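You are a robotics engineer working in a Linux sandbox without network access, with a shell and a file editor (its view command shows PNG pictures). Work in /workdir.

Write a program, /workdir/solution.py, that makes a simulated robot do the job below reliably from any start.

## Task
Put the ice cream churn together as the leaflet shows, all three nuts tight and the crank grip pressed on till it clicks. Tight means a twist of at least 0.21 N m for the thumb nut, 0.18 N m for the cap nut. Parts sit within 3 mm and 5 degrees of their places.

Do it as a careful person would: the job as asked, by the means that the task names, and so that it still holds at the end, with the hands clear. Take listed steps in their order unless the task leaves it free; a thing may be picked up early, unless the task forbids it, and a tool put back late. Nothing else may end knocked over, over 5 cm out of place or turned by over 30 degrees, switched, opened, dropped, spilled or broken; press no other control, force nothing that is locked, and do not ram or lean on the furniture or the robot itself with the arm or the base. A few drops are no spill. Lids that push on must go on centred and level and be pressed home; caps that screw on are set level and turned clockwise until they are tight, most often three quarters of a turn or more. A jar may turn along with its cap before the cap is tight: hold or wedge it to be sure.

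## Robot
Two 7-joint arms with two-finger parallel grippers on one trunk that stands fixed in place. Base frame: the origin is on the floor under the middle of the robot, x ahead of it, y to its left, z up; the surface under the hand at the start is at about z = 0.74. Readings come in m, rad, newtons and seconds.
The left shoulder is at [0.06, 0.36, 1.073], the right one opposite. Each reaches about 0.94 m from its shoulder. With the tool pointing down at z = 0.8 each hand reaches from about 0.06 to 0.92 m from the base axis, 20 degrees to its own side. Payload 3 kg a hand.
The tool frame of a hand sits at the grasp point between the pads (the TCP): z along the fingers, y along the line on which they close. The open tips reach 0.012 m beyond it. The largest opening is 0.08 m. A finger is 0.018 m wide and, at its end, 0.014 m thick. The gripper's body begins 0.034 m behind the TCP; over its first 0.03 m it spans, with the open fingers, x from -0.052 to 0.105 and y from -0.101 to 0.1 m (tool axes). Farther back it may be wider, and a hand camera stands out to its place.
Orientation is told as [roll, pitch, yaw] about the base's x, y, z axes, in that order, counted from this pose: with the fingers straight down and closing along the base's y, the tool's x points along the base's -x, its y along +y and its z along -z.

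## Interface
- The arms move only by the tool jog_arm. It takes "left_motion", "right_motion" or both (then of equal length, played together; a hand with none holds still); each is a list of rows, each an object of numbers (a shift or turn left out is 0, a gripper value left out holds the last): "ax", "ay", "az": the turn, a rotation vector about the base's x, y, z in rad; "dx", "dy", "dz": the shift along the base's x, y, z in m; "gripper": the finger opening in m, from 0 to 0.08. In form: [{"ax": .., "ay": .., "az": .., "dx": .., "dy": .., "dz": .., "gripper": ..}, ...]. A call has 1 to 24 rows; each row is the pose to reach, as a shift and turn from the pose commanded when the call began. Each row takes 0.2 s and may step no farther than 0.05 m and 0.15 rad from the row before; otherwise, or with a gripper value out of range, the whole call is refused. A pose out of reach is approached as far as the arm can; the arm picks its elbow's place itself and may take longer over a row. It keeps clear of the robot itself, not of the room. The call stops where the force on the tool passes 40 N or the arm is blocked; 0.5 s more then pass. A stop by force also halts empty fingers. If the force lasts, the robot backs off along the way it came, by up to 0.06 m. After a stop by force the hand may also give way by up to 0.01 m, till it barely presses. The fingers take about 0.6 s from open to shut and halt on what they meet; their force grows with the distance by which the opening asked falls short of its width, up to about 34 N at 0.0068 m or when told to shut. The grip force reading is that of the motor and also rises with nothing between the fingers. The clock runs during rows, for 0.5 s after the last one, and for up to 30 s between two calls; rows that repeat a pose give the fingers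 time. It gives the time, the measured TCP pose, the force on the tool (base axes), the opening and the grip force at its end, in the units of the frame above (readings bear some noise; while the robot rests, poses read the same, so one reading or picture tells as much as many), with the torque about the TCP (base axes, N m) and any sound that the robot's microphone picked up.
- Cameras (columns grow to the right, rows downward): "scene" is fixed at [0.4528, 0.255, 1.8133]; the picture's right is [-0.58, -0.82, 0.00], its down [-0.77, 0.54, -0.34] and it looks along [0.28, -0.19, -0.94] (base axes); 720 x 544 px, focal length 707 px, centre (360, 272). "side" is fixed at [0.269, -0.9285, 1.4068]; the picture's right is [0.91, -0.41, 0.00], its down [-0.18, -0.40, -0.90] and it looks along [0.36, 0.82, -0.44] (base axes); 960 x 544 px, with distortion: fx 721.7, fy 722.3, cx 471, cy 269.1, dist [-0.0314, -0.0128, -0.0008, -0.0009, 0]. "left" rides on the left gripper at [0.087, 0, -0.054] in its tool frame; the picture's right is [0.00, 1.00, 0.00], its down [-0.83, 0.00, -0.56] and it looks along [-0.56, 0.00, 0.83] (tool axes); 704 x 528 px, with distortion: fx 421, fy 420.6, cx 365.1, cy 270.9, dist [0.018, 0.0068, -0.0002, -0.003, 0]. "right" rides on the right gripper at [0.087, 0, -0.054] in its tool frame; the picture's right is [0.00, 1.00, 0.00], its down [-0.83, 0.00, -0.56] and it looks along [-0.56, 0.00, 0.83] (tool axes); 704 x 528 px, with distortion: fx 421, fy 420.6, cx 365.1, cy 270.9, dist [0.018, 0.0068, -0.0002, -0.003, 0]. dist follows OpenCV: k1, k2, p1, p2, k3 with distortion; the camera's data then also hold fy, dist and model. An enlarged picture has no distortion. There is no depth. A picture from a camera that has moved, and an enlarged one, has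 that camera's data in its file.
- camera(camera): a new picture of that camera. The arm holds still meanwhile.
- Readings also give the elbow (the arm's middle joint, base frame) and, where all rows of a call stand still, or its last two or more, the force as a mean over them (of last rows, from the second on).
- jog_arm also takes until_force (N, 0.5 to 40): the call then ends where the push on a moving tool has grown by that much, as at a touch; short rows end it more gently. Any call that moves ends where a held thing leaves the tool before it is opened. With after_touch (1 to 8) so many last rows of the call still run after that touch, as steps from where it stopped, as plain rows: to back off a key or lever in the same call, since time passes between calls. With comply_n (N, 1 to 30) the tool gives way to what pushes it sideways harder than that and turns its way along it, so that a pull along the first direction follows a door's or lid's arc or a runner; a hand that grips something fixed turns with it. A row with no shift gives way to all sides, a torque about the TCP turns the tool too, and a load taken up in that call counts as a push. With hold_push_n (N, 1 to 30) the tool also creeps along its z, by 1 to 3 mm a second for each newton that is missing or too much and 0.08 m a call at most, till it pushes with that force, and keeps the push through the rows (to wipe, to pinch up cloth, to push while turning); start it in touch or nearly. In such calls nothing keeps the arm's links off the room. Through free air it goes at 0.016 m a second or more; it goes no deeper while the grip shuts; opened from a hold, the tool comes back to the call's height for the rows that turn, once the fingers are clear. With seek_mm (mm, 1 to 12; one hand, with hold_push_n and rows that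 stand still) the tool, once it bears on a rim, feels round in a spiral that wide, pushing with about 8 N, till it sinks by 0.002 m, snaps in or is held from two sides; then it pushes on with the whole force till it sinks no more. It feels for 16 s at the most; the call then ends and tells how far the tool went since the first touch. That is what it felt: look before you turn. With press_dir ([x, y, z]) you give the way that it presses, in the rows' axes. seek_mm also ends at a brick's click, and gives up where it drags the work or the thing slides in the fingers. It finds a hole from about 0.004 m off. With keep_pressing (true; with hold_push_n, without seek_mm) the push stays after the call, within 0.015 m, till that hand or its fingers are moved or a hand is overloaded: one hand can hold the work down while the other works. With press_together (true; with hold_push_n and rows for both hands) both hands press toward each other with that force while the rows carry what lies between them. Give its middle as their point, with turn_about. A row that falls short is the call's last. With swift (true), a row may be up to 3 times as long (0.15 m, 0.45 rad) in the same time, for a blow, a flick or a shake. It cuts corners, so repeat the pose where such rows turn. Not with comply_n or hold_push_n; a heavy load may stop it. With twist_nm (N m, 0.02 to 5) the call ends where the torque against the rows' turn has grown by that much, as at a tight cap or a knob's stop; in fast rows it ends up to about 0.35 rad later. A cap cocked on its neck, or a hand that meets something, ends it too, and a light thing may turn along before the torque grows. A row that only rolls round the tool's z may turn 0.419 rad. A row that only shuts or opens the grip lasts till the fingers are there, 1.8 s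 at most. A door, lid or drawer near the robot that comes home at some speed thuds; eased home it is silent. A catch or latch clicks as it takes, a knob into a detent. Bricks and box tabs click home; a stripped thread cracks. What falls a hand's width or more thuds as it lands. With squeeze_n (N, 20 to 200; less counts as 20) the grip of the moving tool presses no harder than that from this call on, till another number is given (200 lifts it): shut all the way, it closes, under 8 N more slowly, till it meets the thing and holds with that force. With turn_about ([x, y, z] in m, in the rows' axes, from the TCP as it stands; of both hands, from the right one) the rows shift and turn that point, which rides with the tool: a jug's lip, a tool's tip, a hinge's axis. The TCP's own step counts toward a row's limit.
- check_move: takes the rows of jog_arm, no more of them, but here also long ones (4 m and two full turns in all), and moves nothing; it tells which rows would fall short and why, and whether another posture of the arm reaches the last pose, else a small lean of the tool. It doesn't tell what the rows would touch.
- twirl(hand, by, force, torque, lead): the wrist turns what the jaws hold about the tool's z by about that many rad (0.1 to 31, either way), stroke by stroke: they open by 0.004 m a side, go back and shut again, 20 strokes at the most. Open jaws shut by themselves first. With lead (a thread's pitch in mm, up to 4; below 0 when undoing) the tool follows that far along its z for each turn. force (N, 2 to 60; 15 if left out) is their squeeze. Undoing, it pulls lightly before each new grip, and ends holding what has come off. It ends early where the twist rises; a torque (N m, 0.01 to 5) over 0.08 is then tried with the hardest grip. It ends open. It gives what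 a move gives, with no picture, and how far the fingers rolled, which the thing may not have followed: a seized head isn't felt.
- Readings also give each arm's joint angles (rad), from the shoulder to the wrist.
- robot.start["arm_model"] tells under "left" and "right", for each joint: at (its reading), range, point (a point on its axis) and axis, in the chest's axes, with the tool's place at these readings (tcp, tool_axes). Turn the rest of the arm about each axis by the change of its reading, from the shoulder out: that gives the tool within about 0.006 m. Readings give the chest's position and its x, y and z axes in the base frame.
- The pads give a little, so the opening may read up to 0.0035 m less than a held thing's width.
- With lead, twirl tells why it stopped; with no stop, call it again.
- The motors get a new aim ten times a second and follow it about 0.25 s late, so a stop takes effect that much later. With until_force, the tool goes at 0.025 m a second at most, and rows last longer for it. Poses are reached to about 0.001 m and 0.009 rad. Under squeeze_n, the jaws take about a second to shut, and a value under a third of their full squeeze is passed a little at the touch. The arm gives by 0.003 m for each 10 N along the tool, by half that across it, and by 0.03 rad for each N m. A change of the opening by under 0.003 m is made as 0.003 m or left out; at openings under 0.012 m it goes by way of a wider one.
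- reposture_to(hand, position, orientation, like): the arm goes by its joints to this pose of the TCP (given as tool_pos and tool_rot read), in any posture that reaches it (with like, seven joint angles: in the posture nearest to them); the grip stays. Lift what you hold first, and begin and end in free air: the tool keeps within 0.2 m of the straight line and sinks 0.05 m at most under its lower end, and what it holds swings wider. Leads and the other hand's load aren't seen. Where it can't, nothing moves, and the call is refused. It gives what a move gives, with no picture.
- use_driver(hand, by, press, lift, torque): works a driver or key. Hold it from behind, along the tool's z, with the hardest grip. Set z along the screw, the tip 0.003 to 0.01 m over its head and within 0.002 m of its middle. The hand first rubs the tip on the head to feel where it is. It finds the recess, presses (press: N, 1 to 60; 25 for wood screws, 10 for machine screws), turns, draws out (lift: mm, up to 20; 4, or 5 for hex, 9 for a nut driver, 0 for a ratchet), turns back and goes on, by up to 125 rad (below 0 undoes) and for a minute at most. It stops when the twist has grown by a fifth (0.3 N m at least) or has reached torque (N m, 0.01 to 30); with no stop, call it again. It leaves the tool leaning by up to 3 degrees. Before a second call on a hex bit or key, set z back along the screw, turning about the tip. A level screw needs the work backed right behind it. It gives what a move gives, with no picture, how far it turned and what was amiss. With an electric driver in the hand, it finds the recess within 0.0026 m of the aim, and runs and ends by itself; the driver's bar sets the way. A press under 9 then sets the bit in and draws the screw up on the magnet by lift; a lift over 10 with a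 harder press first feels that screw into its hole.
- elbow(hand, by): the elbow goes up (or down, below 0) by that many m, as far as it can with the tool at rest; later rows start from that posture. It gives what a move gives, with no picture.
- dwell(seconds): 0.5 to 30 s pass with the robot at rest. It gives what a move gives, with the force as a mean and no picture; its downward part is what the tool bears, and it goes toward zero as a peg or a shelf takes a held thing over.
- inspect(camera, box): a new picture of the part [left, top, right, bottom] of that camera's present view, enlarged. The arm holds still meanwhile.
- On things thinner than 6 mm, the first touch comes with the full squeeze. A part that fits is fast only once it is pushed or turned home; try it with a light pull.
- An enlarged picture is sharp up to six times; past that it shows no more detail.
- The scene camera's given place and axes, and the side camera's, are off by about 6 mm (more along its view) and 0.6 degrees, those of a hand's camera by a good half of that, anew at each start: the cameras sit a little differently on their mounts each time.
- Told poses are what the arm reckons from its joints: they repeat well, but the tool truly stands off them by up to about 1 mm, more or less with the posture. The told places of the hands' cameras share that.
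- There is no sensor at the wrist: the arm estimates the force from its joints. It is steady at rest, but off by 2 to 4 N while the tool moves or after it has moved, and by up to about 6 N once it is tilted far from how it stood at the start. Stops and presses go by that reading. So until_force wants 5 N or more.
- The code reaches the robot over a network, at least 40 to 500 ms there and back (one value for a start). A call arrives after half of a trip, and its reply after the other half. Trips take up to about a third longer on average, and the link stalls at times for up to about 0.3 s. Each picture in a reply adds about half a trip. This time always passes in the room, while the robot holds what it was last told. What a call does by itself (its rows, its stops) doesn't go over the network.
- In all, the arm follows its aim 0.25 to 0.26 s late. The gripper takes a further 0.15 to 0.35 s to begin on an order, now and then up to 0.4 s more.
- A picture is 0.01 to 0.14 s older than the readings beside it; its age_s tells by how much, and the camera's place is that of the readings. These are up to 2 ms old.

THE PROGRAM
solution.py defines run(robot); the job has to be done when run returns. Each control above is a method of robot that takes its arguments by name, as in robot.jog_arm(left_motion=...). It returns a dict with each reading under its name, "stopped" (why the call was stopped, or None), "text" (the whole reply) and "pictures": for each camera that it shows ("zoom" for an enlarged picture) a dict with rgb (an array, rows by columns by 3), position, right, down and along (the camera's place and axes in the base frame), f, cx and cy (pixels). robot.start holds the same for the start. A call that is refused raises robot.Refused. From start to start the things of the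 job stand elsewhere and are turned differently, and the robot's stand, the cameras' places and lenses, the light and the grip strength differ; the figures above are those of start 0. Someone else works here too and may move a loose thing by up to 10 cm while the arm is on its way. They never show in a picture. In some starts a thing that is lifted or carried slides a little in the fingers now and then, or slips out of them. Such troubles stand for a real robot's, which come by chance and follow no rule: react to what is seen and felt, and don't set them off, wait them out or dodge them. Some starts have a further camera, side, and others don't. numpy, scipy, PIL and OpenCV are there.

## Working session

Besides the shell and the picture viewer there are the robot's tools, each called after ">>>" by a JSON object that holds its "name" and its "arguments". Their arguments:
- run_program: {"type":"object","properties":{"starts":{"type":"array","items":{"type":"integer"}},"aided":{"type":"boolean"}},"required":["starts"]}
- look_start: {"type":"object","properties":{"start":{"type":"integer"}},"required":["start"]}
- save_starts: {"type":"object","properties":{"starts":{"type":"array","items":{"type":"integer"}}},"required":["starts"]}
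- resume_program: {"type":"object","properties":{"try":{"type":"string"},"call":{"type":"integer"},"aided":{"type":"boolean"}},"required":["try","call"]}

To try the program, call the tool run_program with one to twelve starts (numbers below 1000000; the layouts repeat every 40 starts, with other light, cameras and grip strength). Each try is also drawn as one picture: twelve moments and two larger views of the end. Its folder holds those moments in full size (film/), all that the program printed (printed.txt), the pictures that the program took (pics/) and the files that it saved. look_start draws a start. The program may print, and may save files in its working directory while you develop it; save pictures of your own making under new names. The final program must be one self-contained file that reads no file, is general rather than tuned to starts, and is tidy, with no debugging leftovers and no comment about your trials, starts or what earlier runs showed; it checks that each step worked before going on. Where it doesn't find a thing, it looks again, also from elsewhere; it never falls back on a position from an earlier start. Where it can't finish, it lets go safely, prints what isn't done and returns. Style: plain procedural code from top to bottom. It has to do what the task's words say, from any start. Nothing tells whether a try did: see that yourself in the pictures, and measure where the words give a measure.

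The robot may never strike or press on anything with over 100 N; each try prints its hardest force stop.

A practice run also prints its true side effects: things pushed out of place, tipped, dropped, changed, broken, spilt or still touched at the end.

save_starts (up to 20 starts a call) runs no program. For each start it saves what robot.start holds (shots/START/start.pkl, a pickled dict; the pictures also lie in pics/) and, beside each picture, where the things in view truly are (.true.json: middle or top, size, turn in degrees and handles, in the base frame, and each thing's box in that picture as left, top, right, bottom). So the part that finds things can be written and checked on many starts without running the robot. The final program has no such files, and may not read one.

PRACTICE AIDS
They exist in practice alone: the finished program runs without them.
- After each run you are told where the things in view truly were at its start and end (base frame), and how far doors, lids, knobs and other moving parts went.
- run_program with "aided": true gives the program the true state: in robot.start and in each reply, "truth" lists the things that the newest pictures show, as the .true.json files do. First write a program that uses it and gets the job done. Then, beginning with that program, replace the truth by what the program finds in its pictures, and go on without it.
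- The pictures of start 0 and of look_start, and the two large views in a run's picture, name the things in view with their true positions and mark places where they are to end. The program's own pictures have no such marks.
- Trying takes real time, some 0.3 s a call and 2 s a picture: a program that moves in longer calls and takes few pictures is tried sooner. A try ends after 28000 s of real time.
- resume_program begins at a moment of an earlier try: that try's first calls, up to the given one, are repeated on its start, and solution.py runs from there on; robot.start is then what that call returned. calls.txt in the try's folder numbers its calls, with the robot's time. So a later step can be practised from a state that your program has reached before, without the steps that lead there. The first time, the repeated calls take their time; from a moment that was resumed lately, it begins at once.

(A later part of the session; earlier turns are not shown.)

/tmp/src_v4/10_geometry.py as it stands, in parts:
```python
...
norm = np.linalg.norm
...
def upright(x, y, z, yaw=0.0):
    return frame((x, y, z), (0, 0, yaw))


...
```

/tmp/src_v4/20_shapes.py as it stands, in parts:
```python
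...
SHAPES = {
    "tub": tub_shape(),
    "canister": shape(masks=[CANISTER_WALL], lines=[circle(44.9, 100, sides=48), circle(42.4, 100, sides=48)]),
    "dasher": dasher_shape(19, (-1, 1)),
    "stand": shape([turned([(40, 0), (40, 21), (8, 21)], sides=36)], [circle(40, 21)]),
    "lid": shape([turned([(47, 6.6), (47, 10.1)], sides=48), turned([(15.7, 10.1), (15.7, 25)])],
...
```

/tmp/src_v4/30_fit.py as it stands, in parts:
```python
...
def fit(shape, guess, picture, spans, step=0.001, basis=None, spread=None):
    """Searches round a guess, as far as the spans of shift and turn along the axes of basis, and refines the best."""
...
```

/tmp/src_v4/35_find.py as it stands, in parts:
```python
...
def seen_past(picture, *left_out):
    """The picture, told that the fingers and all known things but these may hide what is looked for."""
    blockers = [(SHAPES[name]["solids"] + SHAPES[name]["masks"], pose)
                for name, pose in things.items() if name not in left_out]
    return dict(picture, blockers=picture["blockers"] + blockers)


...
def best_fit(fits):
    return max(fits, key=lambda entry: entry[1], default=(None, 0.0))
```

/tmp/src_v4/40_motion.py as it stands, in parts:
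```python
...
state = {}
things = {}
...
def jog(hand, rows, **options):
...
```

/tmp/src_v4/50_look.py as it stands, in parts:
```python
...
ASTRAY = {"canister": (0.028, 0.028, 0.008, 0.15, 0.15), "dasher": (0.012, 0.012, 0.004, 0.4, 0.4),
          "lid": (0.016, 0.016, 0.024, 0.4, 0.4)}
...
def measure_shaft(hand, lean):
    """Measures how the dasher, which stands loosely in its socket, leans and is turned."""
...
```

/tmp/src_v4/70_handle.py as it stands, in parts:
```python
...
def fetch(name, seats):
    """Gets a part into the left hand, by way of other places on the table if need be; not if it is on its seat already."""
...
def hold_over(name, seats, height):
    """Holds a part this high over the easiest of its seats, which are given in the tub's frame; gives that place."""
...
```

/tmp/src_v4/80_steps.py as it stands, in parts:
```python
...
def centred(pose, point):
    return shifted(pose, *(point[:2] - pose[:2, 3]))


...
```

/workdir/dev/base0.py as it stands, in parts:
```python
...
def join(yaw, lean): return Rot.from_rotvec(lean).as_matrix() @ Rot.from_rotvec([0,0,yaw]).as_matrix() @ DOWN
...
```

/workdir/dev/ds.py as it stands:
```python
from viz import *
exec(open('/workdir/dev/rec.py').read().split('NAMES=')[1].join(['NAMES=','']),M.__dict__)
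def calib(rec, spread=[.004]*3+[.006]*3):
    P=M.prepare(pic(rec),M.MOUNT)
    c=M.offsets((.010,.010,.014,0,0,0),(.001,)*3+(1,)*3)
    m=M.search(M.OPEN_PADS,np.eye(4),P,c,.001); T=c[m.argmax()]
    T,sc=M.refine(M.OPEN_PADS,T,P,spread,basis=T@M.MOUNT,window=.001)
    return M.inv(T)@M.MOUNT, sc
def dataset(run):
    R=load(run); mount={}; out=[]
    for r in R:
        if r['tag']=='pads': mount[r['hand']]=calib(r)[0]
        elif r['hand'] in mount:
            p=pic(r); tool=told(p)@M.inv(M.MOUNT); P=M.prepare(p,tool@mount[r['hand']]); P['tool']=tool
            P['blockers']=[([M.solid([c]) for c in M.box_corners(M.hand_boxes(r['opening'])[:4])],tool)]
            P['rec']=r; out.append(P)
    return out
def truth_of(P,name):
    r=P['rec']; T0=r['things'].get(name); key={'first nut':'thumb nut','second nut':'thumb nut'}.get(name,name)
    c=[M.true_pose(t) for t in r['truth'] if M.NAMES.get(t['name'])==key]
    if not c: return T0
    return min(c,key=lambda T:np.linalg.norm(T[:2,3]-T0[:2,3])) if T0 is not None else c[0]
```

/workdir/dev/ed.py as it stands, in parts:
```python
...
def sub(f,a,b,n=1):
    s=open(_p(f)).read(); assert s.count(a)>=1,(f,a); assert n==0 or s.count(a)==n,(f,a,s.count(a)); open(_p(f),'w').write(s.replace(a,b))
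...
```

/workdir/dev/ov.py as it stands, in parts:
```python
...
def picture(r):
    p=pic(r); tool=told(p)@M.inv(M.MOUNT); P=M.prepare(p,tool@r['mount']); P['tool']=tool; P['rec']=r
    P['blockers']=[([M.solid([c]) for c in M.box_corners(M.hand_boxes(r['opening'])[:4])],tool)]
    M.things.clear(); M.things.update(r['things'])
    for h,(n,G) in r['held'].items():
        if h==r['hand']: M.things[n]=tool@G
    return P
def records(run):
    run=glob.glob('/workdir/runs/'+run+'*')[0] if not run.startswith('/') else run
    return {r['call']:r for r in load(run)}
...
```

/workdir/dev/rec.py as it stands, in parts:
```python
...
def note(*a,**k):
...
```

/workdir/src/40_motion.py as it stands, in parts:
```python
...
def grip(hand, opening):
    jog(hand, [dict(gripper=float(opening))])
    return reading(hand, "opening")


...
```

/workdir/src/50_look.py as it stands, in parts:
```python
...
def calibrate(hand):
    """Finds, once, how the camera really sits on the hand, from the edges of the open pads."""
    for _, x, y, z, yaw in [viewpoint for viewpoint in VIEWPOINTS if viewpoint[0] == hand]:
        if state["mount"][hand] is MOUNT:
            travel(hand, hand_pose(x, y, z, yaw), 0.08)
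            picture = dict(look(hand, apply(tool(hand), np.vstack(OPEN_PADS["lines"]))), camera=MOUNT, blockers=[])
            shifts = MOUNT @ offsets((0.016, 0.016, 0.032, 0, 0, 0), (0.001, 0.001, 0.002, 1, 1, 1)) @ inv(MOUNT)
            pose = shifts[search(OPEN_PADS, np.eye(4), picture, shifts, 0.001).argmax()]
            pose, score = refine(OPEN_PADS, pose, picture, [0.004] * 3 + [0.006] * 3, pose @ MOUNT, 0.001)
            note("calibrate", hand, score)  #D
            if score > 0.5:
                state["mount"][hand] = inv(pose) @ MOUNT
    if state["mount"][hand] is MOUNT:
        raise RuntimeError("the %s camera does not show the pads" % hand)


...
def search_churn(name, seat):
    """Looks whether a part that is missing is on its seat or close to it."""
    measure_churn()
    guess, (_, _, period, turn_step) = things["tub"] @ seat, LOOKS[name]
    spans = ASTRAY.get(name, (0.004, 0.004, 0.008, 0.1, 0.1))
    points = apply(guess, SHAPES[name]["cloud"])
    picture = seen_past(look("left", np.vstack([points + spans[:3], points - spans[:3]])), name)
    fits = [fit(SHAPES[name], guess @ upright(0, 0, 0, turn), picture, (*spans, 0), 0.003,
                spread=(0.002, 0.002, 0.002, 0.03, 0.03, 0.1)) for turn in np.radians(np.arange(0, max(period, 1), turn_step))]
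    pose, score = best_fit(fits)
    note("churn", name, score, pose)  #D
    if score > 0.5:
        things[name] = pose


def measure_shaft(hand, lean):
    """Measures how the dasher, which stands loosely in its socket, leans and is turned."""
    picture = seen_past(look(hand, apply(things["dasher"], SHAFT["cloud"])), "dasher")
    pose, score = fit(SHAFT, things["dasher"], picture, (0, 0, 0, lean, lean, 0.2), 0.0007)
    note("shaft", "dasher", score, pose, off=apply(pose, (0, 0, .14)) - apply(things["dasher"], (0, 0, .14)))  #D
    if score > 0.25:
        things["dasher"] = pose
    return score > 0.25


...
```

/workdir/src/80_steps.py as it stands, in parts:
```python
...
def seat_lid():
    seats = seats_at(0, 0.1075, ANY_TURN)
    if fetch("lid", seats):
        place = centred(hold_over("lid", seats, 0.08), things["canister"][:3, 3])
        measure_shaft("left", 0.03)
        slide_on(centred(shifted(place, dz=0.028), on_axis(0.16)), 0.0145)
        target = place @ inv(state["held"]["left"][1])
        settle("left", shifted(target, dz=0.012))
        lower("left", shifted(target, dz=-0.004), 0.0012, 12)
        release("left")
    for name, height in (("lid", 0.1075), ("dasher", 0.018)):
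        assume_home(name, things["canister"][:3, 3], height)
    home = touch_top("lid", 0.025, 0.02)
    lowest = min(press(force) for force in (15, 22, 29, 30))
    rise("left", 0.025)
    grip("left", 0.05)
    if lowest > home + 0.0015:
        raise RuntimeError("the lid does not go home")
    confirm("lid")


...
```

```bash
cd /workdir && cat runs/044_start57/printed.txt | cut -c1-170 | head -150
```

```text
0 t0 == find the parts 
3 t5 calibrate left 0.74 
5 t8 find tub 0.71 [752.2 142.2 740.0 y90.3 t0.0] all=0.71  ERR(1.2 0.2 0.0) 0.3
5 t8 find bridge 0.79 [719.8 -20.8 740.0 y7.7 t0.0] all=0.79  ERR(-1.2 1.2 -0.0) -0.3
5 t8 find canister 0.91 [620.0 320.6 740.0 y0.0 t0.0] all=0.91  ERR(-0.0 -0.4 0.0)
5 t8 find lid 0.68 [697.9 480.4 740.0 y0.0 t0.0] all=0.68  ERR(-0.1 -0.6 -0.0)
5 t8 find dasher 0.59 [780.6 341.1 744.0 y70.5 t0.0] all=0.59  ERR(-0.4 0.1 -0.0) -0.5
5 t8 find crank 0.73 [787.8 -135.0 740.0 y-76.2 t0.0] all=0.73  ERR(-1.9 1.8 -0.0) -0.2
5 t8 find first nut 0.79 [642.6 -96.5 740.0 y-11.8 t0.0] all=0.79  ERR(-0.4 0.5 0.0) 0.2
5 t8 find second nut 0.54 [617.9 -197.8 740.0 y-15.6 t0.0] all=0.54  ERR(-0.1 0.2 0.0) 1.4
5 t8 find cap nut 0.73 [717.8 -120.7 740.0 y20.7 t0.0] all=0.73  ERR(-1.2 1.3 -0.0) -1.3
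5 t8 find grip 0.78 [739.7 -229.3 740.0 y-0.0 t0.0] all=0.78  ERR(-1.3 0.7 -0.0)
5 t8 == place the tub 
8 t18 close tub 0.53 [751.8 142.3 740.0 y-89.8 t0.0] off=(-0.4 0.0 0.0) all=0.53  ERR(0.8 0.3 0.0) 0.2
8 t18   near dasher 0.71 [781.3 342.1 744.0 y71.4 t0.0]  ERR(0.3 1.1 -0.0) 0.4
8 t18 plan tub tub 0.80 [751.8 142.3 740.0 y-89.8 t0.0] shift=(0.0 0.0 0.0)  ERR(0.8 0.3 0.0) 0.2
8 t18 == seat the canister 
11 t26 close canister 0.13 [610.5 311.1 740.0 y0.0 t0.0] off=(-9.5 -9.5 0.0) all=0.13  ERR(17.5 -84.9 0.0)
11 t26 find canister 0.0000 None all=0.00 
13 t30 find canister 0.58 [593.5 396.0 740.0 y0.0 t0.0] all=0.58  ERR(0.5 -0.0 -0.0)
16 t35 close canister 0.92 [594.0 396.8 740.0 y0.0 t0.0] off=(0.4 0.8 -0.0) all=0.92  ERR(1.0 0.8 -0.0)
20 t44 pick canister 0.0039 [594.0 396.8 740.0 y0.0 t0.0] hand=left cost=-0.34 lean=0.0000 x=0.0000  ERR(1.0 0.8 -0.0)
24 t52 held canister 0.79 [750.6 139.9 858.9 y-74.8 t0.8] off=(-0.4 -0.8 -0.6) turn=(3.3 -10.7 1.7)  ERR(0.6 -0.1 1.9)
25 t52 track tub 0.56 [751.7 143.3 740.0 y-90.6 t0.0] off=(-0.1 1.0 0.0)  ERR(0.7 1.3 0.0) -0.6
32 t73 slide canister [752.0 142.3 755.2 y-74.8 t0.1] short=0.0011 force=(-0.9 0.5 -0.8)  ERR(2.0 2.3 -101.8)
35 t76 confirm canister 0.89 [751.6 142.3 754.0 y-74.8 t0.0] off=(-0.2 -0.0 -0.0)  ERR(0.6 0.3 -0.0)
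35 t76 == seat the dasher 
38 t81 close tub 0.53 [751.7 142.3 740.0 y-89.8 t0.0] off=(-0.1 0.0 0.0) all=0.53  ERR(0.7 0.3 0.0) 0.2
38 t81   near dasher 0.70 [781.3 342.3 744.0 y71.4 t0.0]  ERR(0.3 1.3 -0.0) 0.4
41 t86 close dasher 0.71 [781.2 341.8 744.0 y71.0 t0.0] off=(-0.1 -0.5 -0.0) all=0.71  ERR(0.2 0.8 -0.0) -0.0
47 t96 pick dasher 0.0136 [781.2 341.8 744.0 y71.0 t0.0] hand=left cost=-0.42 lean=0.0000 x=0.0000  ERR(0.2 0.8 -0.0) -0.0
50 t103 held dasher 0.65 [752.9 142.4 872.1 y89.7 t0.4] off=(-0.0 0.1 1.1) turn=(1.0 -2.4 2.7)  ERR(0.9 0.4 0.1) -0.3
51 t103 track tub 0.60 [752.0 143.6 740.0 y-90.3 t0.0] off=(0.3 1.3 0.0)  ERR(1.0 1.6 0.0) -0.3
60 t127 slide dasher [751.9 141.7 757.3 y90.7 t0.3] short=-0.0007 force=(-0.6 0.4 -0.2)  ERR(-0.1 -0.3 -114.7) 0.7
63 t130 shaft dasher 0.74 [751.5 142.3 758.0 y90.1 t2.7] off=(0.7 6.5 -0.1)  ERR(0.5 -2.7 2.0) -0.9
63 t130 == press on the lid 
66 t134 close tub 0.55 [751.4 142.4 740.0 y-89.8 t0.0] off=(-0.3 0.1 0.0) all=0.55  ERR(0.4 0.4 0.0) 0.2
69 t140 close lid 0.76 [698.9 482.0 740.0 y0.0 t0.0] off=(1.1 1.7 -0.0) all=0.76  ERR(0.9 1.0 -0.0)
75 t151 pick lid 0.0306 [698.9 482.0 740.0 y0.0 t0.0] hand=left cost=-0.38 lean=0.0000 x=0.0000  ERR(0.9 1.0 -0.0)
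79 t159 held lid 0.69 [752.3 142.3 926.8 y-59.9 t0.5] off=(-0.2 0.0 0.2) turn=(1.4 -5.2 -0.0)  ERR(1.3 0.3 -0.2)
80 t159 track tub 0.60 [751.2 143.1 740.0 y-90.7 t0.0] off=(-0.3 0.8 0.0)  ERR(0.2 1.1 0.0) -0.7
81 t159 shaft dasher 0.0000 [751.2 142.4 758.0 y90.1 t2.7] off=(0.0 -0.0 0.0)  ERR(0.2 -2.6 2.0) -0.9
85 t172 slide lid [751.8 149.2 869.2 y-59.8 t0.1] short=-0.0063 force=(-0.1 -1.2 -0.8)  ERR(0.8 7.2 -57.8)
100 t197 press 15 (751.7 142.2 884.3) (-3.2 1.6 14.9) 
101 t200 press 22 (752.1 142.2 884.2) (-6.8 3.3 23.1) 
102 t204 press 29 (752.6 142.3 884.6) (-9.2 4.3 28.4) 
106 t208 confirm lid 0.70 [752.3 142.5 847.5 y-59.8 t0.0] off=(1.1 0.2 -0.0)  ERR(0.3 0.5 0.5)
106 t208 == lay on the bridge 
109 t212 close tub 0.52 [751.7 142.4 740.0 y-89.8 t0.0] off=(0.3 0.0 0.0) all=0.52  ERR(0.7 0.4 0.0) 0.2
113 t222 close bridge 0.85 [722.7 -20.7 740.0 y7.5 t0.0] off=(2.8 0.2 -0.0) all=0.85  ERR(1.7 1.3 -0.0) -0.5
113 t222   near first nut 0.80 [644.3 -95.6 740.0 y-11.4 t0.0]  ERR(1.3 1.4 0.0) 0.6
113 t222   near cap nut 0.80 [719.3 -121.1 740.0 y21.4 t0.0]  ERR(0.3 0.9 -0.0) -0.6
116 t230 pick bridge 0.0320 [722.7 -20.7 740.0 y7.5 t0.0] hand=left cost=1.58 lean=0.15 x=-0.0500  ERR(1.7 1.3 -0.0) -0.5
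120 t238 held bridge 0.85 [752.3 140.9 927.1 y89.9 t0.7] off=(-1.9 -0.1 1.3) turn=(-0.3 11.4 1.1)  ERR(0.3 -0.1 -0.9) -0.1
121 t238 track tub 0.53 [751.8 140.6 740.0 y-89.0 t0.0] off=(0.1 -1.8 0.0)  ERR(0.8 -1.4 0.0) 1.0
128 t251 slide bridge [751.7 142.6 895.0 y90.4 t0.0] short=0.0190 force=(-0.3 -0.6 -0.6)  ERR(-0.3 1.6 -33.0) 0.4
133 t262 slide bridge [751.7 143.2 874.4 y90.2 t0.1] short=-0.0017 force=(-0.1 -2.3 0.8)  ERR(-0.3 2.2 -53.6) 0.2
136 t265 confirm bridge 0.84 [751.9 144.9 876.0 y90.1 t0.0] off=(0.2 2.5 -0.0)  ERR(0.9 1.9 -0.0) 0.1
136 t265 == tighten the first thumb nut 
139 t271 close tub 0.57 [751.6 143.3 740.0 y-90.3 t0.0] off=(-0.1 0.9 0.0) all=0.57  ERR(0.6 1.3 0.0) -0.3
142 t276 close first nut 0.90 [644.0 -96.3 740.0 y-11.9 t0.0] off=(-0.2 -0.7 0.0) all=0.90  ERR(1.0 0.7 0.0) 0.1
142 t276   near cap nut 0.72 [719.2 -121.7 740.0 y20.1 t0.0]  ERR(0.2 0.3 -0.0) -1.9
145 t283 pick first nut 0.0276 [644.0 -96.3 740.0 y-11.9 t0.0] hand=left cost=-0.47 lean=0.0000 x=0.0000  ERR(1.0 0.7 0.0) 0.1
148 t289 held first nut 0.79 [751.5 47.1 923.5 y-15.3 t1.1] off=(-0.1 -0.1 -1.1) turn=(-8.0 12.0 -0.0)  ERR(0.5 1.1 0.5) 0.7
149 t289 track bridge 0.79 [752.0 144.3 876.0 y90.1 t0.0] off=(0.2 -1.5 -0.0)  ERR(1.0 1.3 -0.0) 0.1
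150 t289 stud first nut 0.84 (752.0 46.9 740.1) off=(0.8 -0.4 0.1) 
154 t299 slide first nut [752.1 47.0 894.1 y-15.3 t0.1] short=0.0001 force=(1.7 1.6 1.1)  ERR(1.1 1.0 -28.9) 0.7
155 t364 twirl first nut (751.8 46.5 906.6) None 
156 t428 twirl first nut (751.2 46.5 903.1) None 
  [stop] 157 the twist at the wrist rose to the torque asked for
157 t502 twirl first nut (751.2 45.6 902.3) the twist at the wrist rose to the torque asked for 
162 t510 twist 0.0200 0.39 0.0000 steps=1 
164 t512 confirm first nut 0.83 [751.2 45.8 888.0 y29.3 t0.0] off=(0.3 0.2 0.0)  ERR(0.2 0.8 0.0) 0.3
164 t512 == tighten the second thumb nut 
167 t515 close tub 0.58 [751.5 142.0 740.0 y-90.7 t0.0] off=(-0.1 -1.3 -0.0) all=0.58  ERR(0.5 1.0 0.0) -0.7
167 t515 plan move second nut 0.35 right [600.0 -180.0 740.0 y-15.6 t0.0]  ERR(-18.0 18.0 0.0) 1.4
170 t524 calibrate right 0.73 
173 t529 close second nut 0.91 [618.1 -197.1 740.0 y-16.7 t0.0] off=(0.2 0.6 0.0) all=0.91  ERR(0.1 0.9 0.0) 0.3
173 t529   near cap nut 0.80 [718.4 -121.5 740.0 y23.3 t0.0]  ERR(-0.6 0.5 -0.0) 1.3
173 t529   near grip 0.84 [740.5 -228.2 740.0 y-0.0 t0.0]  ERR(-0.5 1.8 -0.0)
179 t539 pick second nut 0.0276 [618.1 -197.1 740.0 y-16.7 t0.0] hand=right cost=-0.43 lean=0.0000 x=0.0000  ERR(0.1 0.9 0.0) 0.3
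182 t543 held second nut 0.85 [600.5 -180.2 760.1 y-15.2 t0.6] off=(-0.1 0.0 0.3) turn=(0.2 13.5 0.2)  ERR(0.5 0.8 0.1) 0.8
192 t562 close second nut 0.90 [601.7 -181.2 740.0 y-16.1 t0.0] off=(1.7 -1.6 0.0) all=0.90  ERR(0.7 0.8 0.0) -0.1
192 t562   near grip 0.88 [741.2 -229.1 740.0 y-0.0 t0.0]  ERR(0.2 0.9 -0.0)
198 t573 pick second nut 0.0276 [601.7 -181.2 740.0 y-16.1 t0.0] hand=left cost=-0.25 lean=0.0000 x=0.0000  ERR(0.7 0.8 0.0) -0.1
202 t581 held second nut 0.82 [752.5 237.4 921.9 y-0.5 t0.1] off=(-0.3 0.0 0.5) turn=(2.6 5.0 0.1)  ERR(0.5 0.4 -0.1) 0.5
203 t581 track bridge 0.74 [751.7 142.5 876.0 y89.7 t0.0] off=(-0.1 -2.0 -0.0)  ERR(0.7 0.5 -0.0) -0.3
204 t581 stud second nut 0.87 (751.8 237.7 740.1) off=(-0.9 -0.2 0.1) 
211 t595 slide second nut [751.4 237.7 893.7 y-0.6 t0.3] short=-0.0003 force=(-0.4 -0.7 0.3)  ERR(-0.6 0.7 -28.3) 0.4
212 t660 twirl second nut (750.1 238.3 906.8) None 
213 t724 twirl second nut (749.7 238.5 903.9) None 
  [stop] 214 the twist at the wrist rose to the torque asked for
214 t788 twirl second nut (749.0 239.1 903.9) the twist at the wrist rose to the torque asked for 
224 t803 twist 0.10 0.61 0.31 steps=6 
226 t805 confirm second nut 0.82 [749.6 238.9 888.0 y-18.8 t0.0] off=(0.0 0.0 0.0)  ERR(0.6 0.9 0.0) 0.2
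226 t805 == put on the crank 
229 t808 close tub 0.55 [750.9 141.7 740.0 y-89.4 t0.0] off=(-0.6 -0.2 0.0) all=0.55  ERR(0.9 -0.3 0.0) 0.6
229 t808 plan move crank 2.24 right [680.0 -80.0 740.0 y163.8 t0.0]  ERR(-109.7 56.8 0.0) -120.2
233 t818 close crank 0.88 [789.9 -135.6 740.0 y-75.6 t0.0] off=(2.1 -0.6 -0.0) all=0.88  ERR(0.2 1.2 -0.0) 0.4
233 t818   near cap nut 0.73 [719.7 -121.7 740.0 y22.2 t0.0]  ERR(0.7 0.3 -0.0) 0.2
238 t828 pick crank 0.0269 [789.9 -135.6 740.0 y-75.6 t0.0] hand=right cost=0.94 lean=0.0000 x=0.0000  ERR(0.2 1.2 -0.0) 0.4
242 t840 held crank 0.79 [680.3 -80.3 759.2 y163.6 t1.2] off=(-0.3 -0.1 1.0) turn=(4.2 17.2 2.9)  ERR(0.5 0.3 -0.8) 0.6
253 t865 close crank 0.80 [681.6 -79.5 740.0 y163.7 t0.0] off=(1.4 -0.2 -0.0) all=0.80  ERR(1.6 0.6 -0.0) -0.3
253 t865   near cap nut 0.80 [719.7 -121.2 740.0 y21.6 t0.0]  ERR(0.7 0.8 -0.0) -0.4
259 t876 pick crank 0.0269 [681.6 -79.5 740.0 y163.7 t0.0] hand=left cost=-0.0021 lean=0.0000 x=0.0000  ERR(1.6 0.6 -0.0) -0.3
262 t883 held crank 0.72 [751.1 141.6 931.9 y-179.8 t2.4] off=(-0.2 0.0 0.2) turn=(-1.4 38.1 -0.2)  ERR(2.1 0.6 -0.1) 0.2
263 t883 track bridge 0.61 [751.1 143.9 876.0 y90.2 t0.0] off=(0.0 -0.4 -0.0)  ERR(1.1 0.9 -0.0) 0.2
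264 t883 shaft dasher 0.77 [750.7 141.7 758.0 y91.9 t0.5] off=(0.6 1.1 -0.0)  ERR(-0.3 -0.3 -0.0) 0.9
268 t895 slide crank [751.9 143.4 889.8 y-178.0 t0.3] short=0.0003 force=(1.0 0.0 -1.5)  ERR(2.9 2.4 -42.2) 2.0
273 t902 crank crank 0.80 [750.1 142.1 889.9 y-161.2 t9.0]  ERR(1.5 0.7 8.9) -0.2
273 t902 == tighten the cap nut 
276 t910 crank crank 0.82 [751.0 142.7 889.7 y-161.0 t8.1]  ERR(2.4 1.2 8.7) 0.0
276 t910 turn 2.75 
279 t913 close tub 0.55 [750.6 142.2 740.0 y-89.2 t0.0] off=(-0.3 0.4 0.0) all=0.55  ERR(0.6 0.2 0.0) 0.8
279 t913 plan move cap nut 0.78 right [680.0 -100.0 740.0 y-58.4 t0.0]  ERR(-39.0 22.0 0.0) -20.4
284 t928 close cap nut 0.86 [719.2 -122.0 740.0 y21.9 t0.0] off=(-0.5 -0.8 0.0) all=0.86  ERR(0.2 -0.0 -0.0) -0.1
288 t936 pick cap nut 0.0262 [719.2 -122.0 740.0 y21.9 t0.0] hand=right cost=-0.28 lean=0.0000 x=0.0000  ERR(0.2 -0.0 -0.0) -0.1
291 t942 held cap nut 0.75 [680.4 -99.8 759.4 y-58.1 t0.9] off=(-0.3 0.0 0.3) turn=(0.5 -14.2 -0.0)  ERR(-0.6 0.2 0.4) -0.1
300 t961 close cap nut 0.87 [684.0 -100.7 740.0 y-57.9 t0.0] off=(4.0 -0.8 -0.0) all=0.87  ERR(1.0 0.3 -0.0) 0.1
300 t961   near grip 0.90 [741.1 -228.6 740.0 y-0.0 t0.0]  ERR(0.1 1.4 -0.0)
306 t972 pick cap nut 0.0265 [684.0 -100.7 740.0 y-57.9 t0.0] hand=left cost=0.19 lean=0.0000 x=0.0000  ERR(1.0 0.3 -0.0) 0.1
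309 t978 held cap nut 0.78 [751.1 141.6 932.1 y-119.1 t1.2] off=(-0.3 0.0 -0.1) turn=(-2.6 -16.6 -0.1)  ERR(1.1 -0.4 0.1) -0.1
310 t978 track bridge 0.72 [750.8 140.8 876.0 y90.2 t0.0] off=(0.1 -3.8 -0.0)  ERR(0.8 -2.2 -0.0) 0.2
311 t978 shaft dasher 0.85 [750.4 142.2 758.0 y92.1 t0.1] off=(-0.6 -0.8 0.0)  ERR(0.4 0.2 -0.0) -16.9
318 t991 slide cap nut [750.5 142.2 906.3 y-119.1 t0.2] short=-0.0007 force=(0.3 -0.2 -0.2)  ERR(0.5 0.2 -25.7) -0.1
327 t1076 twirl cap nut (749.8 143.1 922.4) None 
328 t1139 twirl cap nut (749.6 142.5 919.2) None 
  [stop] 329 the twist at the wrist rose to the torque asked for
329 t1185 twirl cap nut (751.0 142.2 919.2) the twist at the wrist rose to the torque asked for 
337 t1196 twist 0.0000 0.41 0.20 steps=4 
  [stop] 338 the twist at the wrist rose to the torque asked for
338 t1212 twirl cap nut (751.6 142.7 919.5) the twist at the wrist rose to the torque asked for 
345 t1220 twist 0.0500 0.62 0.29 steps=3 
  [stop] 355 the twist at the wrist rose to the torque asked for
355 t1260 twirl cap nut (751.3 139.3 919.1) the twist at the wrist rose to the torque asked for 
371 t1282 twist 0.12 0.46 0.0500 steps=12 
  [text] 374 right hand out of reach, approached as far as the arm can: row 5 (row 5: joint 5 at its end (1 is at the shoulder); short by 0.011 m and 0.0 rad)
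377 t1295 confirm cap nut 0.77 [751.2 139.4 901.0 y15.9 t0.0] off=(-0.1 0.5 0.0)  ERR(0.2 0.4 1.0) -0.1
377 t1295 == press on the grip 
379 t1299 crank crank 0.85 [750.6 139.8 889.2 y-159.1 t0.0]  ERR(0.3 0.5 0.2) -0.1
379 t1299 turn -20.09 
383 t1304 close tub 0.59 [751.5 139.5 740.0 y-91.2 t0.0] off=(0.9 -2.7 -0.0) all=0.59  ERR(0.5 0.5 0.0) -0.2
383 t1304 plan move grip 0.83 right [640.0 -140.0 740.0 y-0.0 t0.0]  ERR(-101.0 90.0 0.0)
387 t1318 close grip 0.95 [740.6 -229.0 740.0 y-0.0 t0.0] off=(-0.5 -0.4 -0.0) all=0.95  ERR(-0.4 1.0 -0.0)
391 t1326 pick grip 0.0246 [740.6 -229.0 740.0 y-0.0 t0.0] hand=right cost=-0.29 lean=0.0000 x=0.0000  ERR(-0.4 1.0 -0.0)
394 t1330 held grip 0.91 [640.8 -140.3 760.2 y0.1 t0.3] off=(-0.1 0.0 0.5) turn=(-2.7 -7.6 0.0)  ERR(-0.2 0.7 -0.8)
403 t1349 close grip 0.96 [641.0 -139.4 740.0 y-0.3 t0.0] off=(0.5 -0.1 0.0) all=0.96  ERR(1.0 0.6 0.0)
409 t1360 pick grip 0.0248 [641.0 -139.4 740.0 y-0.3 t0.0] hand=left cost=-0.14 lean=0.0000 x=0.0000  ERR(1.0 0.6 0.0)
413 t1367 held grip 0.85 [700.4 119.1 946.6 y-60.8 t1.3] off=(0.2 0.0 0.0) turn=(-0.1 -24.5 0.1)  ERR(0.4 0.1 -0.4)
414 t1367 track bridge 0.79 [751.4 144.7 876.0 y89.1 t0.0] off=(-0.3 2.8 -0.0)  ERR(-0.6 4.7 -0.0) 0.1
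```

```bash
cd /workdir && cat dev/test_close.py dev/data.py dev/ed.py dev/test_plan.py | head -150; ls runs/044_start57 runs/044_start57/pics | head -30
```

```text
"""dev/test_close.py part runglob [max]: replays look_closely's choice between rolls on recorded close views"""
import sys; sys.path.insert(0,'/workdir/dev')
from ov import *
part=sys.argv[1]; ims=[];tags=[]; n=0
M.state.update({"setbacks":1,"empty spots":[]})
for run in sorted(glob.glob('/workdir/runs/'+sys.argv[2])):
    try: R=records(run)
    except Exception: continue
    per=0
    for k,r in R.items():
        ns=[a for a,_ in r.get('notes',[]) if a[0]=='close' and a[1].endswith(part)]
        if not ns or k-1 not in R: continue
        name=ns[0][1]; T=ns[0][3]
        key={'first nut':'thumb nut','second nut':'thumb nut'}.get(name,name)
        c=[t for t in r['truth'] if M.NAMES.get(t['name'])==key]
        if not c: continue
        mid=M.middle_of(name,T); t=min(c,key=lambda t:np.linalg.norm(np.array(t['centre'])-mid))
        if t['tilt']<10:
            per+=1
            if per>int(sys.argv[3]): continue
        W=picture(R[k-1]); P=picture(r)
        fits=[M.find(name,W,roll,mid) for roll in M.likely_rolls(name)]
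        res=[M.locate(name,p,P,.012,.15) if s>.3 else (None,0) for p,s in fits]
        pose,score=M.best_fit(res)
        if pose is None: print(run[-11:],k,'none'); continue
        tilt=np.degrees(np.arccos(np.clip(pose[2,2],-1,1)))
        bad=abs(tilt-t['tilt'])>15
        print(run[-11:],k,'truth',t['tilt'],'got %.0f yaw %.0f'%(tilt,np.degrees(M.yaw_of(pose))),' '.join('%.2f'%s for _,s in res),'wide',' '.join('%.2f'%s for _,s in fits),'BAD' if bad else '',flush=True)
        if bad or t['tilt']>10 and len(ims)<14: ims.append(draw(M.seen_past(P,name),[(M.outline(name,pose),pose)])); tags.append('%s:%d'%(run[-11:],k))
if ims: sheet(ims,5,380,tags=tags)
import glob, json, pickle, cv2, numpy as np, os
def load(run):
    """records of a run: pictures (in call order) joined with the program's log"""
    fs=[f for f in sorted(glob.glob(run+'/pics/*.png'),key=lambda f:int(os.path.basename(f).split('_')[0])) if '/000_' not in f]
    log=pickle.load(open(run+'/log.pkl','rb')); out=[]
    for f,l in zip(fs,log):
        l=dict(l); l['file']=f; out.append(l)
    return out
def pic(rec):
    d=json.load(open(rec['file'][:-4]+'.json')); d['rgb']=cv2.imread(rec['file'])[:,:,::-1].copy(); return d
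def sheet(ims, cols, w, name='/workdir/pics/m.png', tags=None):
    out=[]; h=max(int(im.shape[0]*w/im.shape[1]) for im in ims)
    for i,im in enumerate(ims):
        s=w/im.shape[1]; im=cv2.resize(im,(w,int(im.shape[0]*s)),interpolation=cv2.INTER_AREA)
        c=np.zeros((h,w,3),np.uint8); c[:im.shape[0]]=im if im.ndim==3 else im[...,None]
        if tags: cv2.putText(c,str(tags[i]),(4,16),0,0.5,(0,255,255),1)
        out.append(c)
    while len(out)%cols: out.append(np.zeros_like(out[0]))
    cv2.imwrite(name,np.vstack([np.hstack(out[i:i+cols]) for i in range(0,len(out),cols)])[:,:,::-1])
import glob
def _p(f): return glob.glob('/workdir/src/'+f+'*')[0]
def sub(f,a,b,n=1):
    s=open(_p(f)).read(); assert s.count(a)>=1,(f,a); assert n==0 or s.count(a)==n,(f,a,s.count(a)); open(_p(f),'w').write(s.replace(a,b))
def cut(f,a,b,new):
    s=open(_p(f)).read(); i=s.index(a); j=s.index(b,i) if b else len(s); open(_p(f),'w').write(s[:i]+new+s[j:])
import sys,time,json,glob; sys.path.insert(0,'/workdir/dev')
from ds import *
M.note=lambda *a,**k:None
def layout(s):
    T={}
    for f in glob.glob(f'/workdir/shots/{s}/pics/*.true.json'):
        for t in json.load(open(f))['things']: T[(t['name'],tuple(t['centre']))]=t
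    return M.true_things(list(T.values()))
def setup(s):
    M.things.clear(); M.things.update(layout(s)); M.things['stand']=M.upright(*M.things['dasher'][:2,3],.74)
    M.state.update(held={},seated=[],readings={h+k:v for h in('left','right') for k,v in(('_tool_pos',[.47,.42*M.SIGN[h],1.03]),('_tool_rot',[0,0,0]),('_opening',.08))})
    M.state.update({"failed poses":[],"empty spots":[],"setbacks":0})
    M.state['back']=max(.9,max(M.footprint(n,T,16)[:,0].max() for n,T in M.things.items() if n!='stand')+.02)
ANY=np.radians(np.arange(0,360,15)); U=M.upright
def show(p,name):
    c,T,g,w,pl=p; yaw,lean=M.yaw_and_lean(T)
    return '%.1f(l%.2f x%d)'%(c,np.linalg.norm(lean),g[0,3]*1000 if name in('bridge','crank') else 0)
SEATS=(('canister',[U(0,0,.014,a) for a in ANY]),('dasher',[U(0,0,.018,a) for a in (0,np.pi)]),('lid',[U(0,0,.1075,a) for a in ANY]),('bridge',[U(0,0,.136,a) for a in (0,np.pi)]),
        ('first nut',[U(.096,0,.148,a) for a in ANY]),('second nut',[U(-.096,0,.148,a) for a in ANY]),('crank',[U(0,0,.1495,-np.pi/2)]),('cap nut',[U(0,0,.161,a) for a in ANY]),('grip',[U(0,-.0547,.16,a) for a in ANY]))
def do(name,seats):
    pl=[M.things['tub']@a for a in seats]; p=M.plan('left',name,pl,True); txt=name[:6]+' '
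    for k in range(6):
        if p is not None: break
        try:
            h,n,spot=M.plan_handover(name,pl); q=M.plan(h,n,[spot],False) if not (n=='canister' and M.toppled(spot)) else None; txt+=h[0].upper()+(n[:4] if n!=name else '')+(show(q,n) if q else 'ROLL' if n=='canister' and M.toppled(spot) else 'NOPLAN')+'>%d,%d r%d '%(*spot[:2,3]*1000,np.degrees(M.roll_of(spot)))
            roll=min(np.radians([0]+M.ROLLS.get(n,[])),key=lambda r:abs(M.wrap(r-M.roll_of(spot))))
            rest=U(0,0,0,M.yaw_of(spot))@M.resting(n,roll); M.things[n]=M.shifted(rest,*(M.middle_of(n,spot)-M.middle_of(n,rest))[:2]); p=M.plan('left',name,pl,True)
        except RuntimeError as e: txt+='FAIL '; break
    txt+=(show(p,name) if p else 'NONE'); M.things[name]=p[4] if p else pl[0]; M.state['seated'].append(name)
    return txt
def tub():
    t0=time.time(); tub=M.things['tub']
    new=M.plan_tub(tub); d=(new-tub)[:2,3]*1000; txt='tub %d,%d %.0fs '%(*d.round(),time.time()-t0)
    if d.any():
        p=M.plan('left','tub',[new],False); txt+=show(p,'tub') if p else 'NONE'
    M.things['tub']=new
    return txt
if __name__=='__main__':
  for s in map(int,sys.argv[1:]):
    setup(s); t0=time.time(); out=[tub()]
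    for name,seats in SEATS: out.append(do(name,seats))
    print(s,'%.0fs'%(time.time()-t0),' | '.join(out).replace('(l0.00 x0)','').replace(' x0','').replace(' r0',''),flush=True)
runs/044_start57:
calls.txt
film
film.png
log.pkl
pics
printed.txt
solution.py

runs/044_start57/pics:
000_left.json
000_left.png
000_right.json
000_right.png
000_scene.json
000_scene.png
000_side.json
000_side.png
004_zoom.json
004_zoom.png
006_zoom.json
006_zoom.png
009_zoom.json
009_zoom.png
010_zoom.json
010_zoom.png
013_zoom.json
013_zoom.png
014_zoom.json
014_zoom.png
```

```bash
cd /workdir && cat dev/ov.py | head -40; cat > dev/t_churn.py <<'EOF'
import sys; sys.path.insert(0,'/workdir/dev')
from ov import *
import time
for run in sorted(glob.glob('/workdir/runs/044*'))[int(sys.argv[1])::2]:
    R=records(run); out=[]
    for k,r in R.items():
        ns=[a for a,_ in r.get('notes',[]) if a[0]=='close' and a[1]=='tub']
        if not ns: continue
        th=r['things']; tub=ns[0][3]
        if np.linalg.norm(th['canister'][:2,3]-tub[:2,3])>.02 or np.linalg.norm(th['lid'][:2,3]-tub[:2,3])<.02 if 'canister' in th and 'lid' in th else True: continue
        inside='dasher' in th and np.linalg.norm(th['dasher'][:2,3]-tub[:2,3])<.02
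        P=picture(r); M.things.pop('dasher',None); V=M.seen_past(P,'dasher'); guess=tub@M.upright(0,0,.018); spans=M.ASTRAY['dasher']
        fits=[M.fit(M.SHAPES['dasher'],guess@M.upright(0,0,0,t),V,(*spans,0),.003,spread=(.002,.002,.002,.03,.03,.1)) for t in np.radians(np.arange(0,180,12))]
        pose,score=M.best_fit(fits)
        p2,s2=M.fit(M.SHAFT,pose,V,(0,0,0,.03,.03,.2),.0007)
        out.append('%s %.2f shaft %.2f t%.0f'%('IN ' if inside else 'out',score,s2,np.degrees(np.arccos(pose[2,2]))))
    print(run[-7:],' | '.join(out),flush=True)
EOF
cd dev; (timeout 560 python3 t_churn.py 0 > /tmp/a0 2>&1 &) ; timeout 560 python3 t_churn.py 1 > /tmp/a1 2>&1; cat /tmp/a0 /tmp/a1
```

```text
"""dev/ov.py run cols width call...: overlays of the noted poses on the pictures of these calls"""
import sys; sys.path.insert(0,'/workdir/dev')
from ds import *
def picture(r):
    p=pic(r); tool=told(p)@M.inv(M.MOUNT); P=M.prepare(p,tool@r['mount']); P['tool']=tool; P['rec']=r
    P['blockers']=[([M.solid([c]) for c in M.box_corners(M.hand_boxes(r['opening'])[:4])],tool)]
    M.things.clear(); M.things.update(r['things'])
    for h,(n,G) in r['held'].items():
        if h==r['hand']: M.things[n]=tool@G
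    return P
def records(run):
    run=glob.glob('/workdir/runs/'+run+'*')[0] if not run.startswith('/') else run
    return {r['call']:r for r in load(run)}
if __name__=='__main__':
    ims=[];tags=[]
    for a in sys.argv[3:]:
        if 'start' in a: R=records(a); run=a; continue
        r=R[int(a)]; P=picture(r); items=[]; tag=run[4:]+':'+a
        for n,k in r.get('notes',[]):
            T=[v for v in n if isinstance(v,np.ndarray) and v.shape==(4,4)]
            if T and n[0] in ('held','track','close','confirm','crank','shaft','stud'):
                items.append((M.SHAFT if n[0]=='shaft' else M.STUD if n[0]=='stud' else M.SHAPES[n[1]],T[0])); tag+=' %s %s %.2f'%n[:3]; name=n[1]
        if items: P=M.seen_past(P,name,*(['tub'] if 'stud' in tag else []))
        ims.append(draw(P,items)); tags.append(tag)
    sheet(ims,int(sys.argv[1]),int(sys.argv[2]),tags=tags)
start42 out 0.51 shaft 0.37 t11 | IN  0.80 shaft 0.71 t2
start53 out 0.60 shaft 0.47 t13 | IN  0.77 shaft 0.69 t1
start55 out 0.57 shaft 0.45 t12 | IN  0.80 shaft 0.71 t1
start57 out 0.60 shaft 0.42 t12 | IN  0.82 shaft 0.71 t3
start59 out 0.58 shaft 0.43 t11 | IN  0.77 shaft 0.66 t2
start61 out 0.61 shaft 0.46 t12 | IN  0.76 shaft 0.66 t1
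start52 out 0.59 shaft 0.49 t13 | IN  0.79 shaft 0.71 t3
start54 out 0.62 shaft 0.46 t11 | IN  0.79 shaft 0.69 t1
start56 out 0.59 shaft 0.43 t11 | IN  0.74 shaft 0.61 t4
start58 out 0.58 shaft 0.43 t12 | IN  0.74 shaft 0.61 t2 | IN  0.73 shaft 0.61 t2
start60 out 0.56 shaft 0.39 t11 | IN  0.76 shaft 0.70 t2
start62 out 0.52 shaft 0.38 t10 | IN  0.81 shaft 0.68 t7
```

```bash
cd /workdir/dev && python3 - <<'EOF'
from ed import *
sub('40','''    jog(hand, [dict(gripper=float(opening))])''','''    jog(hand, [dict(gripper=float(min(opening, 0.08)))])''')
sub('50','''    note("churn", name, score, pose)  #D
    if score > 0.5:''','''    note("churn", name, score, pose)  #D
    if score > 0.68:''')
sub('50','''    if score > 0.25:
        things["dasher"] = pose
    return score > 0.25
''','''    if score > 0.5:
        things["dasher"] = pose
    return score > 0.5
''')
sub('80','''    if fetch("lid", seats):
        place = centred(hold_over("lid", seats, 0.08), things["canister"][:3, 3])
        measure_shaft("left", 0.03)
''','''    if state["setbacks"] and "left" not in state["held"]:
        measure_shaft("left", 0.09)
    if fetch("lid", seats):
        place = centred(hold_over("lid", seats, 0.08), things["canister"][:3, 3])
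''')
EOF
cd /workdir; for s in 80 81 83 84 85 86 87 88 89; do echo "--- $s"; grep -E "FORCED|EVENT|close dasher|plan move|Setback|close tub" runs/050_start$s/printed.txt | awk '/FORCED dasher/{f=1} f' | head -7 | cut -c1-190; done; cat dev/ds.py | head -30
```

```text
--- 80
  FORCED dasher
Setback while trying to seat the dasher: the dasher slipped out of the fingers
  EVENT the dasher slipped out of the fingers left [805.2 324.6 951.1 y159.1 t0.3] right [470.2 -420.1 1029.5 y180.0 t0.0] tub [705.8 152.8 740.0 y-105.9 t0.0]
  EVENT truth dasher [0.824, 0.158, 0.747] yaw -5.0 tilt 90 [0.736, 0.758]
71 t130 close tub 0.58 [705.8 152.6 740.0 y-105.8 t0.0] off=(-0.0 -0.2 -0.0) all=0.58  ERR(0.8 -0.4 0.0) 0.2
81 t181 close dasher 0.31 [966.7 -162.9 744.0 y174.8 t0.0] off=(9.8 -5.3 -0.0) all=0.31 0.31  ERR(142.7 -320.9 8.0) -0.2
84 t193 close dasher 0.27 [961.0 -159.1 744.0 y2.2 t0.0] off=(15.3 -2.1 -0.0) all=0.25 0.27  ERR(137.0 -317.1 8.0) 7.2
--- 81
  FORCED dasher
Setback while trying to seat the dasher: the dasher slipped out of the fingers
  EVENT the dasher slipped out of the fingers left [746.7 329.9 951.2 y118.4 t0.3] right [469.6 -420.5 1030.4 y-179.9 t0.0] tub [785.4 152.2 740.0 y-96.3 t0.0]
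  EVENT truth dasher [0.672, 0.199, 0.747] yaw -167.0 tilt 90 [0.736, 0.758]
53 t115 close tub 0.59 [785.3 152.2 740.0 y-96.3 t0.0] off=(-0.1 0.0 0.0) all=0.59  ERR(0.3 -0.8 0.0) -0.3
58 t141 close dasher 0.79 [655.4 272.3 746.7 y12.6 t88.9] off=(0.1 0.0 1.0) all=0.76 0.79 0.51 0.43 0.46 0.42 0.36 0.32  ERR(-16.6 73.3 10.7) -0.4
61 t154 close tub 0.57 [785.5 152.6 740.0 y-96.3 t0.0] off=(0.2 0.3 0.0) all=0.57  ERR(0.5 -0.4 0.0) -0.3
--- 83
  FORCED dasher
Setback while trying to seat the dasher: the dasher slipped out of the fingers
  EVENT the dasher slipped out of the fingers left [722.1 327.5 950.8 y127.3 t0.1] right [469.8 -419.9 1030.0 y180.0 t0.0] tub [757.8 169.5 740.0 y-89.3 t0.0]
  EVENT truth dasher [0.646, 0.265, 0.747] yaw -71.0 tilt 90 [0.736, 0.758]
59 t114 close tub 0.56 [757.8 169.4 740.0 y-89.2 t0.0] off=(0.1 -0.1 0.0) all=0.56  ERR(0.8 -0.6 0.0) -0.2
64 t147 close dasher 0.66 [719.3 289.2 745.7 y-71.5 t89.6] off=(1.1 -0.7 -0.6) all=0.66 0.66 0.48 0.36 0.40 0.24  ERR(73.3 24.2 9.7) -0.5
67 t158 close tub 0.56 [757.7 169.3 740.0 y-89.2 t0.0] off=(-0.1 -0.1 0.0) all=0.56  ERR(0.7 -0.7 0.0) -0.2
--- 84
  FORCED dasher
Setback while trying to seat the dasher: the dasher slipped out of the fingers
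  EVENT the dasher slipped out of the fingers left [833.4 329.3 950.6 y8.2 t0.3] right [470.5 -419.4 1030.5 y-179.9 t0.4] tub [785.3 218.4 740.0 y-83.8 t0.0]
  EVENT truth dasher [0.926, 0.397, 0.754] yaw -3.0 tilt 97 [0.728, 0.779]
76 t140 close tub 0.60 [785.4 218.2 740.0 y-83.8 t0.0] off=(0.1 -0.2 0.0) all=0.60  ERR(0.4 -0.8 0.0) 0.2
85 t201 close tub 0.58 [785.5 218.2 740.0 y-83.8 t0.0] off=(0.1 0.0 0.0) all=0.58  ERR(0.5 -0.8 0.0) 0.2
89 t226 close dasher 0.29 [764.7 198.8 753.3 y12.0 t10.5] off=(-10.5 -10.7 -1.5) all=0.29  ERR(-161.3 -198.2 25.3) 15.0
--- 85
  FORCED dasher
Setback while trying to seat the dasher: the dasher slipped out of the fingers
  EVENT the dasher slipped out of the fingers left [766.9 310.1 950.4 y119.8 t0.3] right [470.1 -420.3 1030.2 y-179.9 t0.0] tub [786.0 154.1 740.0 y-87.7 t0.0]
  EVENT truth dasher [0.672, 0.273, 0.747] yaw -84.0 tilt 90 [0.737, 0.757]
62 t125 close tub 0.68 [785.7 154.5 740.0 y-87.7 t0.0] off=(-0.4 0.5 0.0) all=0.68  ERR(-1.3 0.5 0.0) 0.3
67 t156 close dasher 0.66 [746.6 282.6 746.7 y-83.6 t89.7] off=(1.9 -0.9 0.6) all=0.66 0.29 0.66 0.47 0.36 0.38 0.38 0.27 0.25  ERR(74.6 9.6 9.7) 0.4
70 t167 close tub 0.63 [785.4 154.3 740.0 y-87.5 t0.0] off=(-0.3 -0.3 0.0) all=0.63  ERR(-1.6 0.3 0.0) 0.5
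--- 86
  FORCED dasher
Setback while trying to seat the dasher: the dasher slipped out of the fingers
  EVENT the dasher slipped out of the fingers left [803.8 313.3 950.0 y131.6 t0.2] right [469.7 -420.2 1029.7 y-179.9 t0.0] tub [714.9 145.4 740.0 y-100.9 t0.0]
  EVENT truth dasher [0.834, 0.21, 0.747] yaw -151.0 tilt 90 [0.736, 0.758]
57 t92 close tub 0.61 [714.8 145.3 740.0 y-100.9 t0.0] off=(-0.1 -0.1 0.0) all=0.61  ERR(-0.2 -0.7 0.0) 0.1
68 t169 close tub 0.59 [714.9 145.1 740.0 y-100.9 t0.0] off=(0.1 -0.1 0.0) all=0.59  ERR(-0.1 -0.9 0.0) 0.1
72 t193 close dasher 0.29 [694.1 140.8 752.7 y-17.2 t12.3] off=(-11.3 -3.5 -2.2) all=0.29  ERR(-139.9 -69.2 16.7) -46.2
--- 87
  FORCED dasher
Setback while trying to seat the dasher: the dasher slipped out of the fingers
  EVENT the dasher slipped out of the fingers left [713.0 326.6 950.6 y127.7 t0.3] right [469.6 -420.5 1030.3 y-179.8 t0.2] tub [730.7 157.8 740.0 y-94.8 t0.0]
  EVENT truth dasher [0.649, 0.269, 0.747] yaw -38.0 tilt 90 [0.736, 0.758]
57 t95 close tub 0.57 [730.7 157.5 740.0 y-94.8 t0.0] off=(-0.1 -0.2 0.0) all=0.57  ERR(-0.3 -1.5 0.0) 0.2
62 t116 close dasher 0.73 [695.0 328.4 745.9 y-37.7 t89.6] off=(2.1 0.2 -0.9) all=0.73 0.73 0.48 0.40 0.50 0.50 0.37 0.34  ERR(46.0 59.4 9.9) 0.3
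65 t128 close tub 0.54 [731.0 157.4 740.0 y-94.9 t0.0] off=(0.4 -0.1 0.0) all=0.54  ERR(0.0 -1.6 0.0) 0.1
--- 88
  FORCED dasher
Setback while trying to seat the dasher: the dasher slipped out of the fingers
  EVENT the dasher slipped out of the fingers left [810.5 300.8 950.6 y117.7 t0.2] right [469.8 -420.2 1030.2 y179.9 t0.1] tub [766.5 130.4 740.0 y-86.6 t0.0]
  EVENT truth dasher [0.791, 0.253, 0.807] yaw -104.0 tilt 31 [0.722, 0.892]
54 t95 close tub 0.59 [766.5 130.4 740.0 y-86.6 t0.0] off=(-0.1 0.0 0.0) all=0.59  ERR(0.5 -0.6 0.0) 0.4
65 t160 close tub 0.57 [766.4 130.3 740.0 y-86.6 t0.0] off=(-0.1 -0.1 0.0) all=0.57  ERR(0.4 -0.7 0.0) 0.4
69 t184 close dasher 0.34 [750.7 118.7 752.8 y-3.0 t12.3] off=(-9.7 -8.4 -2.1) all=0.34  ERR(-40.3 -134.3 30.8) -79.0
--- 89
  FORCED dasher
Setback while trying to seat the dasher: the dasher slipped out of the fingers
  EVENT the dasher slipped out of the fingers left [728.8 338.9 950.8 y123.7 t0.1] right [469.1 -419.2 1030.1 y179.7 t0.2] tub [753.8 178.5 740.0 y-65.6 t0.0]
  EVENT truth dasher [0.761, 0.298, 0.756] yaw -84.0 tilt 90 [0.736, 0.775]
78 t162 close tub 0.52 [753.8 178.5 740.0 y-65.6 t0.0] off=(-0.0 0.0 0.0) all=0.52  ERR(0.8 -1.5 -0.0) 0.4
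87 t240 close tub 0.54 [753.9 178.3 740.0 y-65.5 t0.0] off=(0.1 -0.2 0.0) all=0.54  ERR(0.9 -1.7 -0.0) 0.5
91 t264 close dasher 0.27 [751.4 157.9 755.7 y66.9 t10.4] off=(7.4 -11.9 0.8) all=0.27  ERR(-9.6 -140.1 19.7) -29.1
from viz import *
exec(open('/workdir/dev/rec.py').read().split('NAMES=')[1].join(['NAMES=','']),M.__dict__)
def calib(rec, spread=[.004]*3+[.006]*3):
    P=M.prepare(pic(rec),M.MOUNT)
    c=M.offsets((.010,.010,.014,0,0,0),(.001,)*3+(1,)*3)
    m=M.search(M.OPEN_PADS,np.eye(4),P,c,.001); T=c[m.argmax()]
    T,sc=M.refine(M.OPEN_PADS,T,P,spread,basis=T@M.MOUNT,window=.001)
    return M.inv(T)@M.MOUNT, sc
def dataset(run):
    R=load(run); mount={}; out=[]
    for r in R:
        if r['tag']=='pads': mount[r['hand']]=calib(r)[0]
        elif r['hand'] in mount:
            p=pic(r); tool=told(p)@M.inv(M.MOUNT); P=M.prepare(p,tool@mount[r['hand']]); P['tool']=tool
            P['blockers']=[([M.solid([c]) for c in M.box_corners(M.hand_boxes(r['opening'])[:4])],tool)]
            P['rec']=r; out.append(P)
    return out
def truth_of(P,name):
    r=P['rec']; T0=r['things'].get(name); key={'first nut':'thumb nut','second nut':'thumb nut'}.get(name,name)
    c=[M.true_pose(t) for t in r['truth'] if M.NAMES.get(t['name'])==key]
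    if not c: return T0
    return min(c,key=lambda T:np.linalg.norm(T[:2,3]-T0[:2,3])) if T0 is not None else c[0]
```

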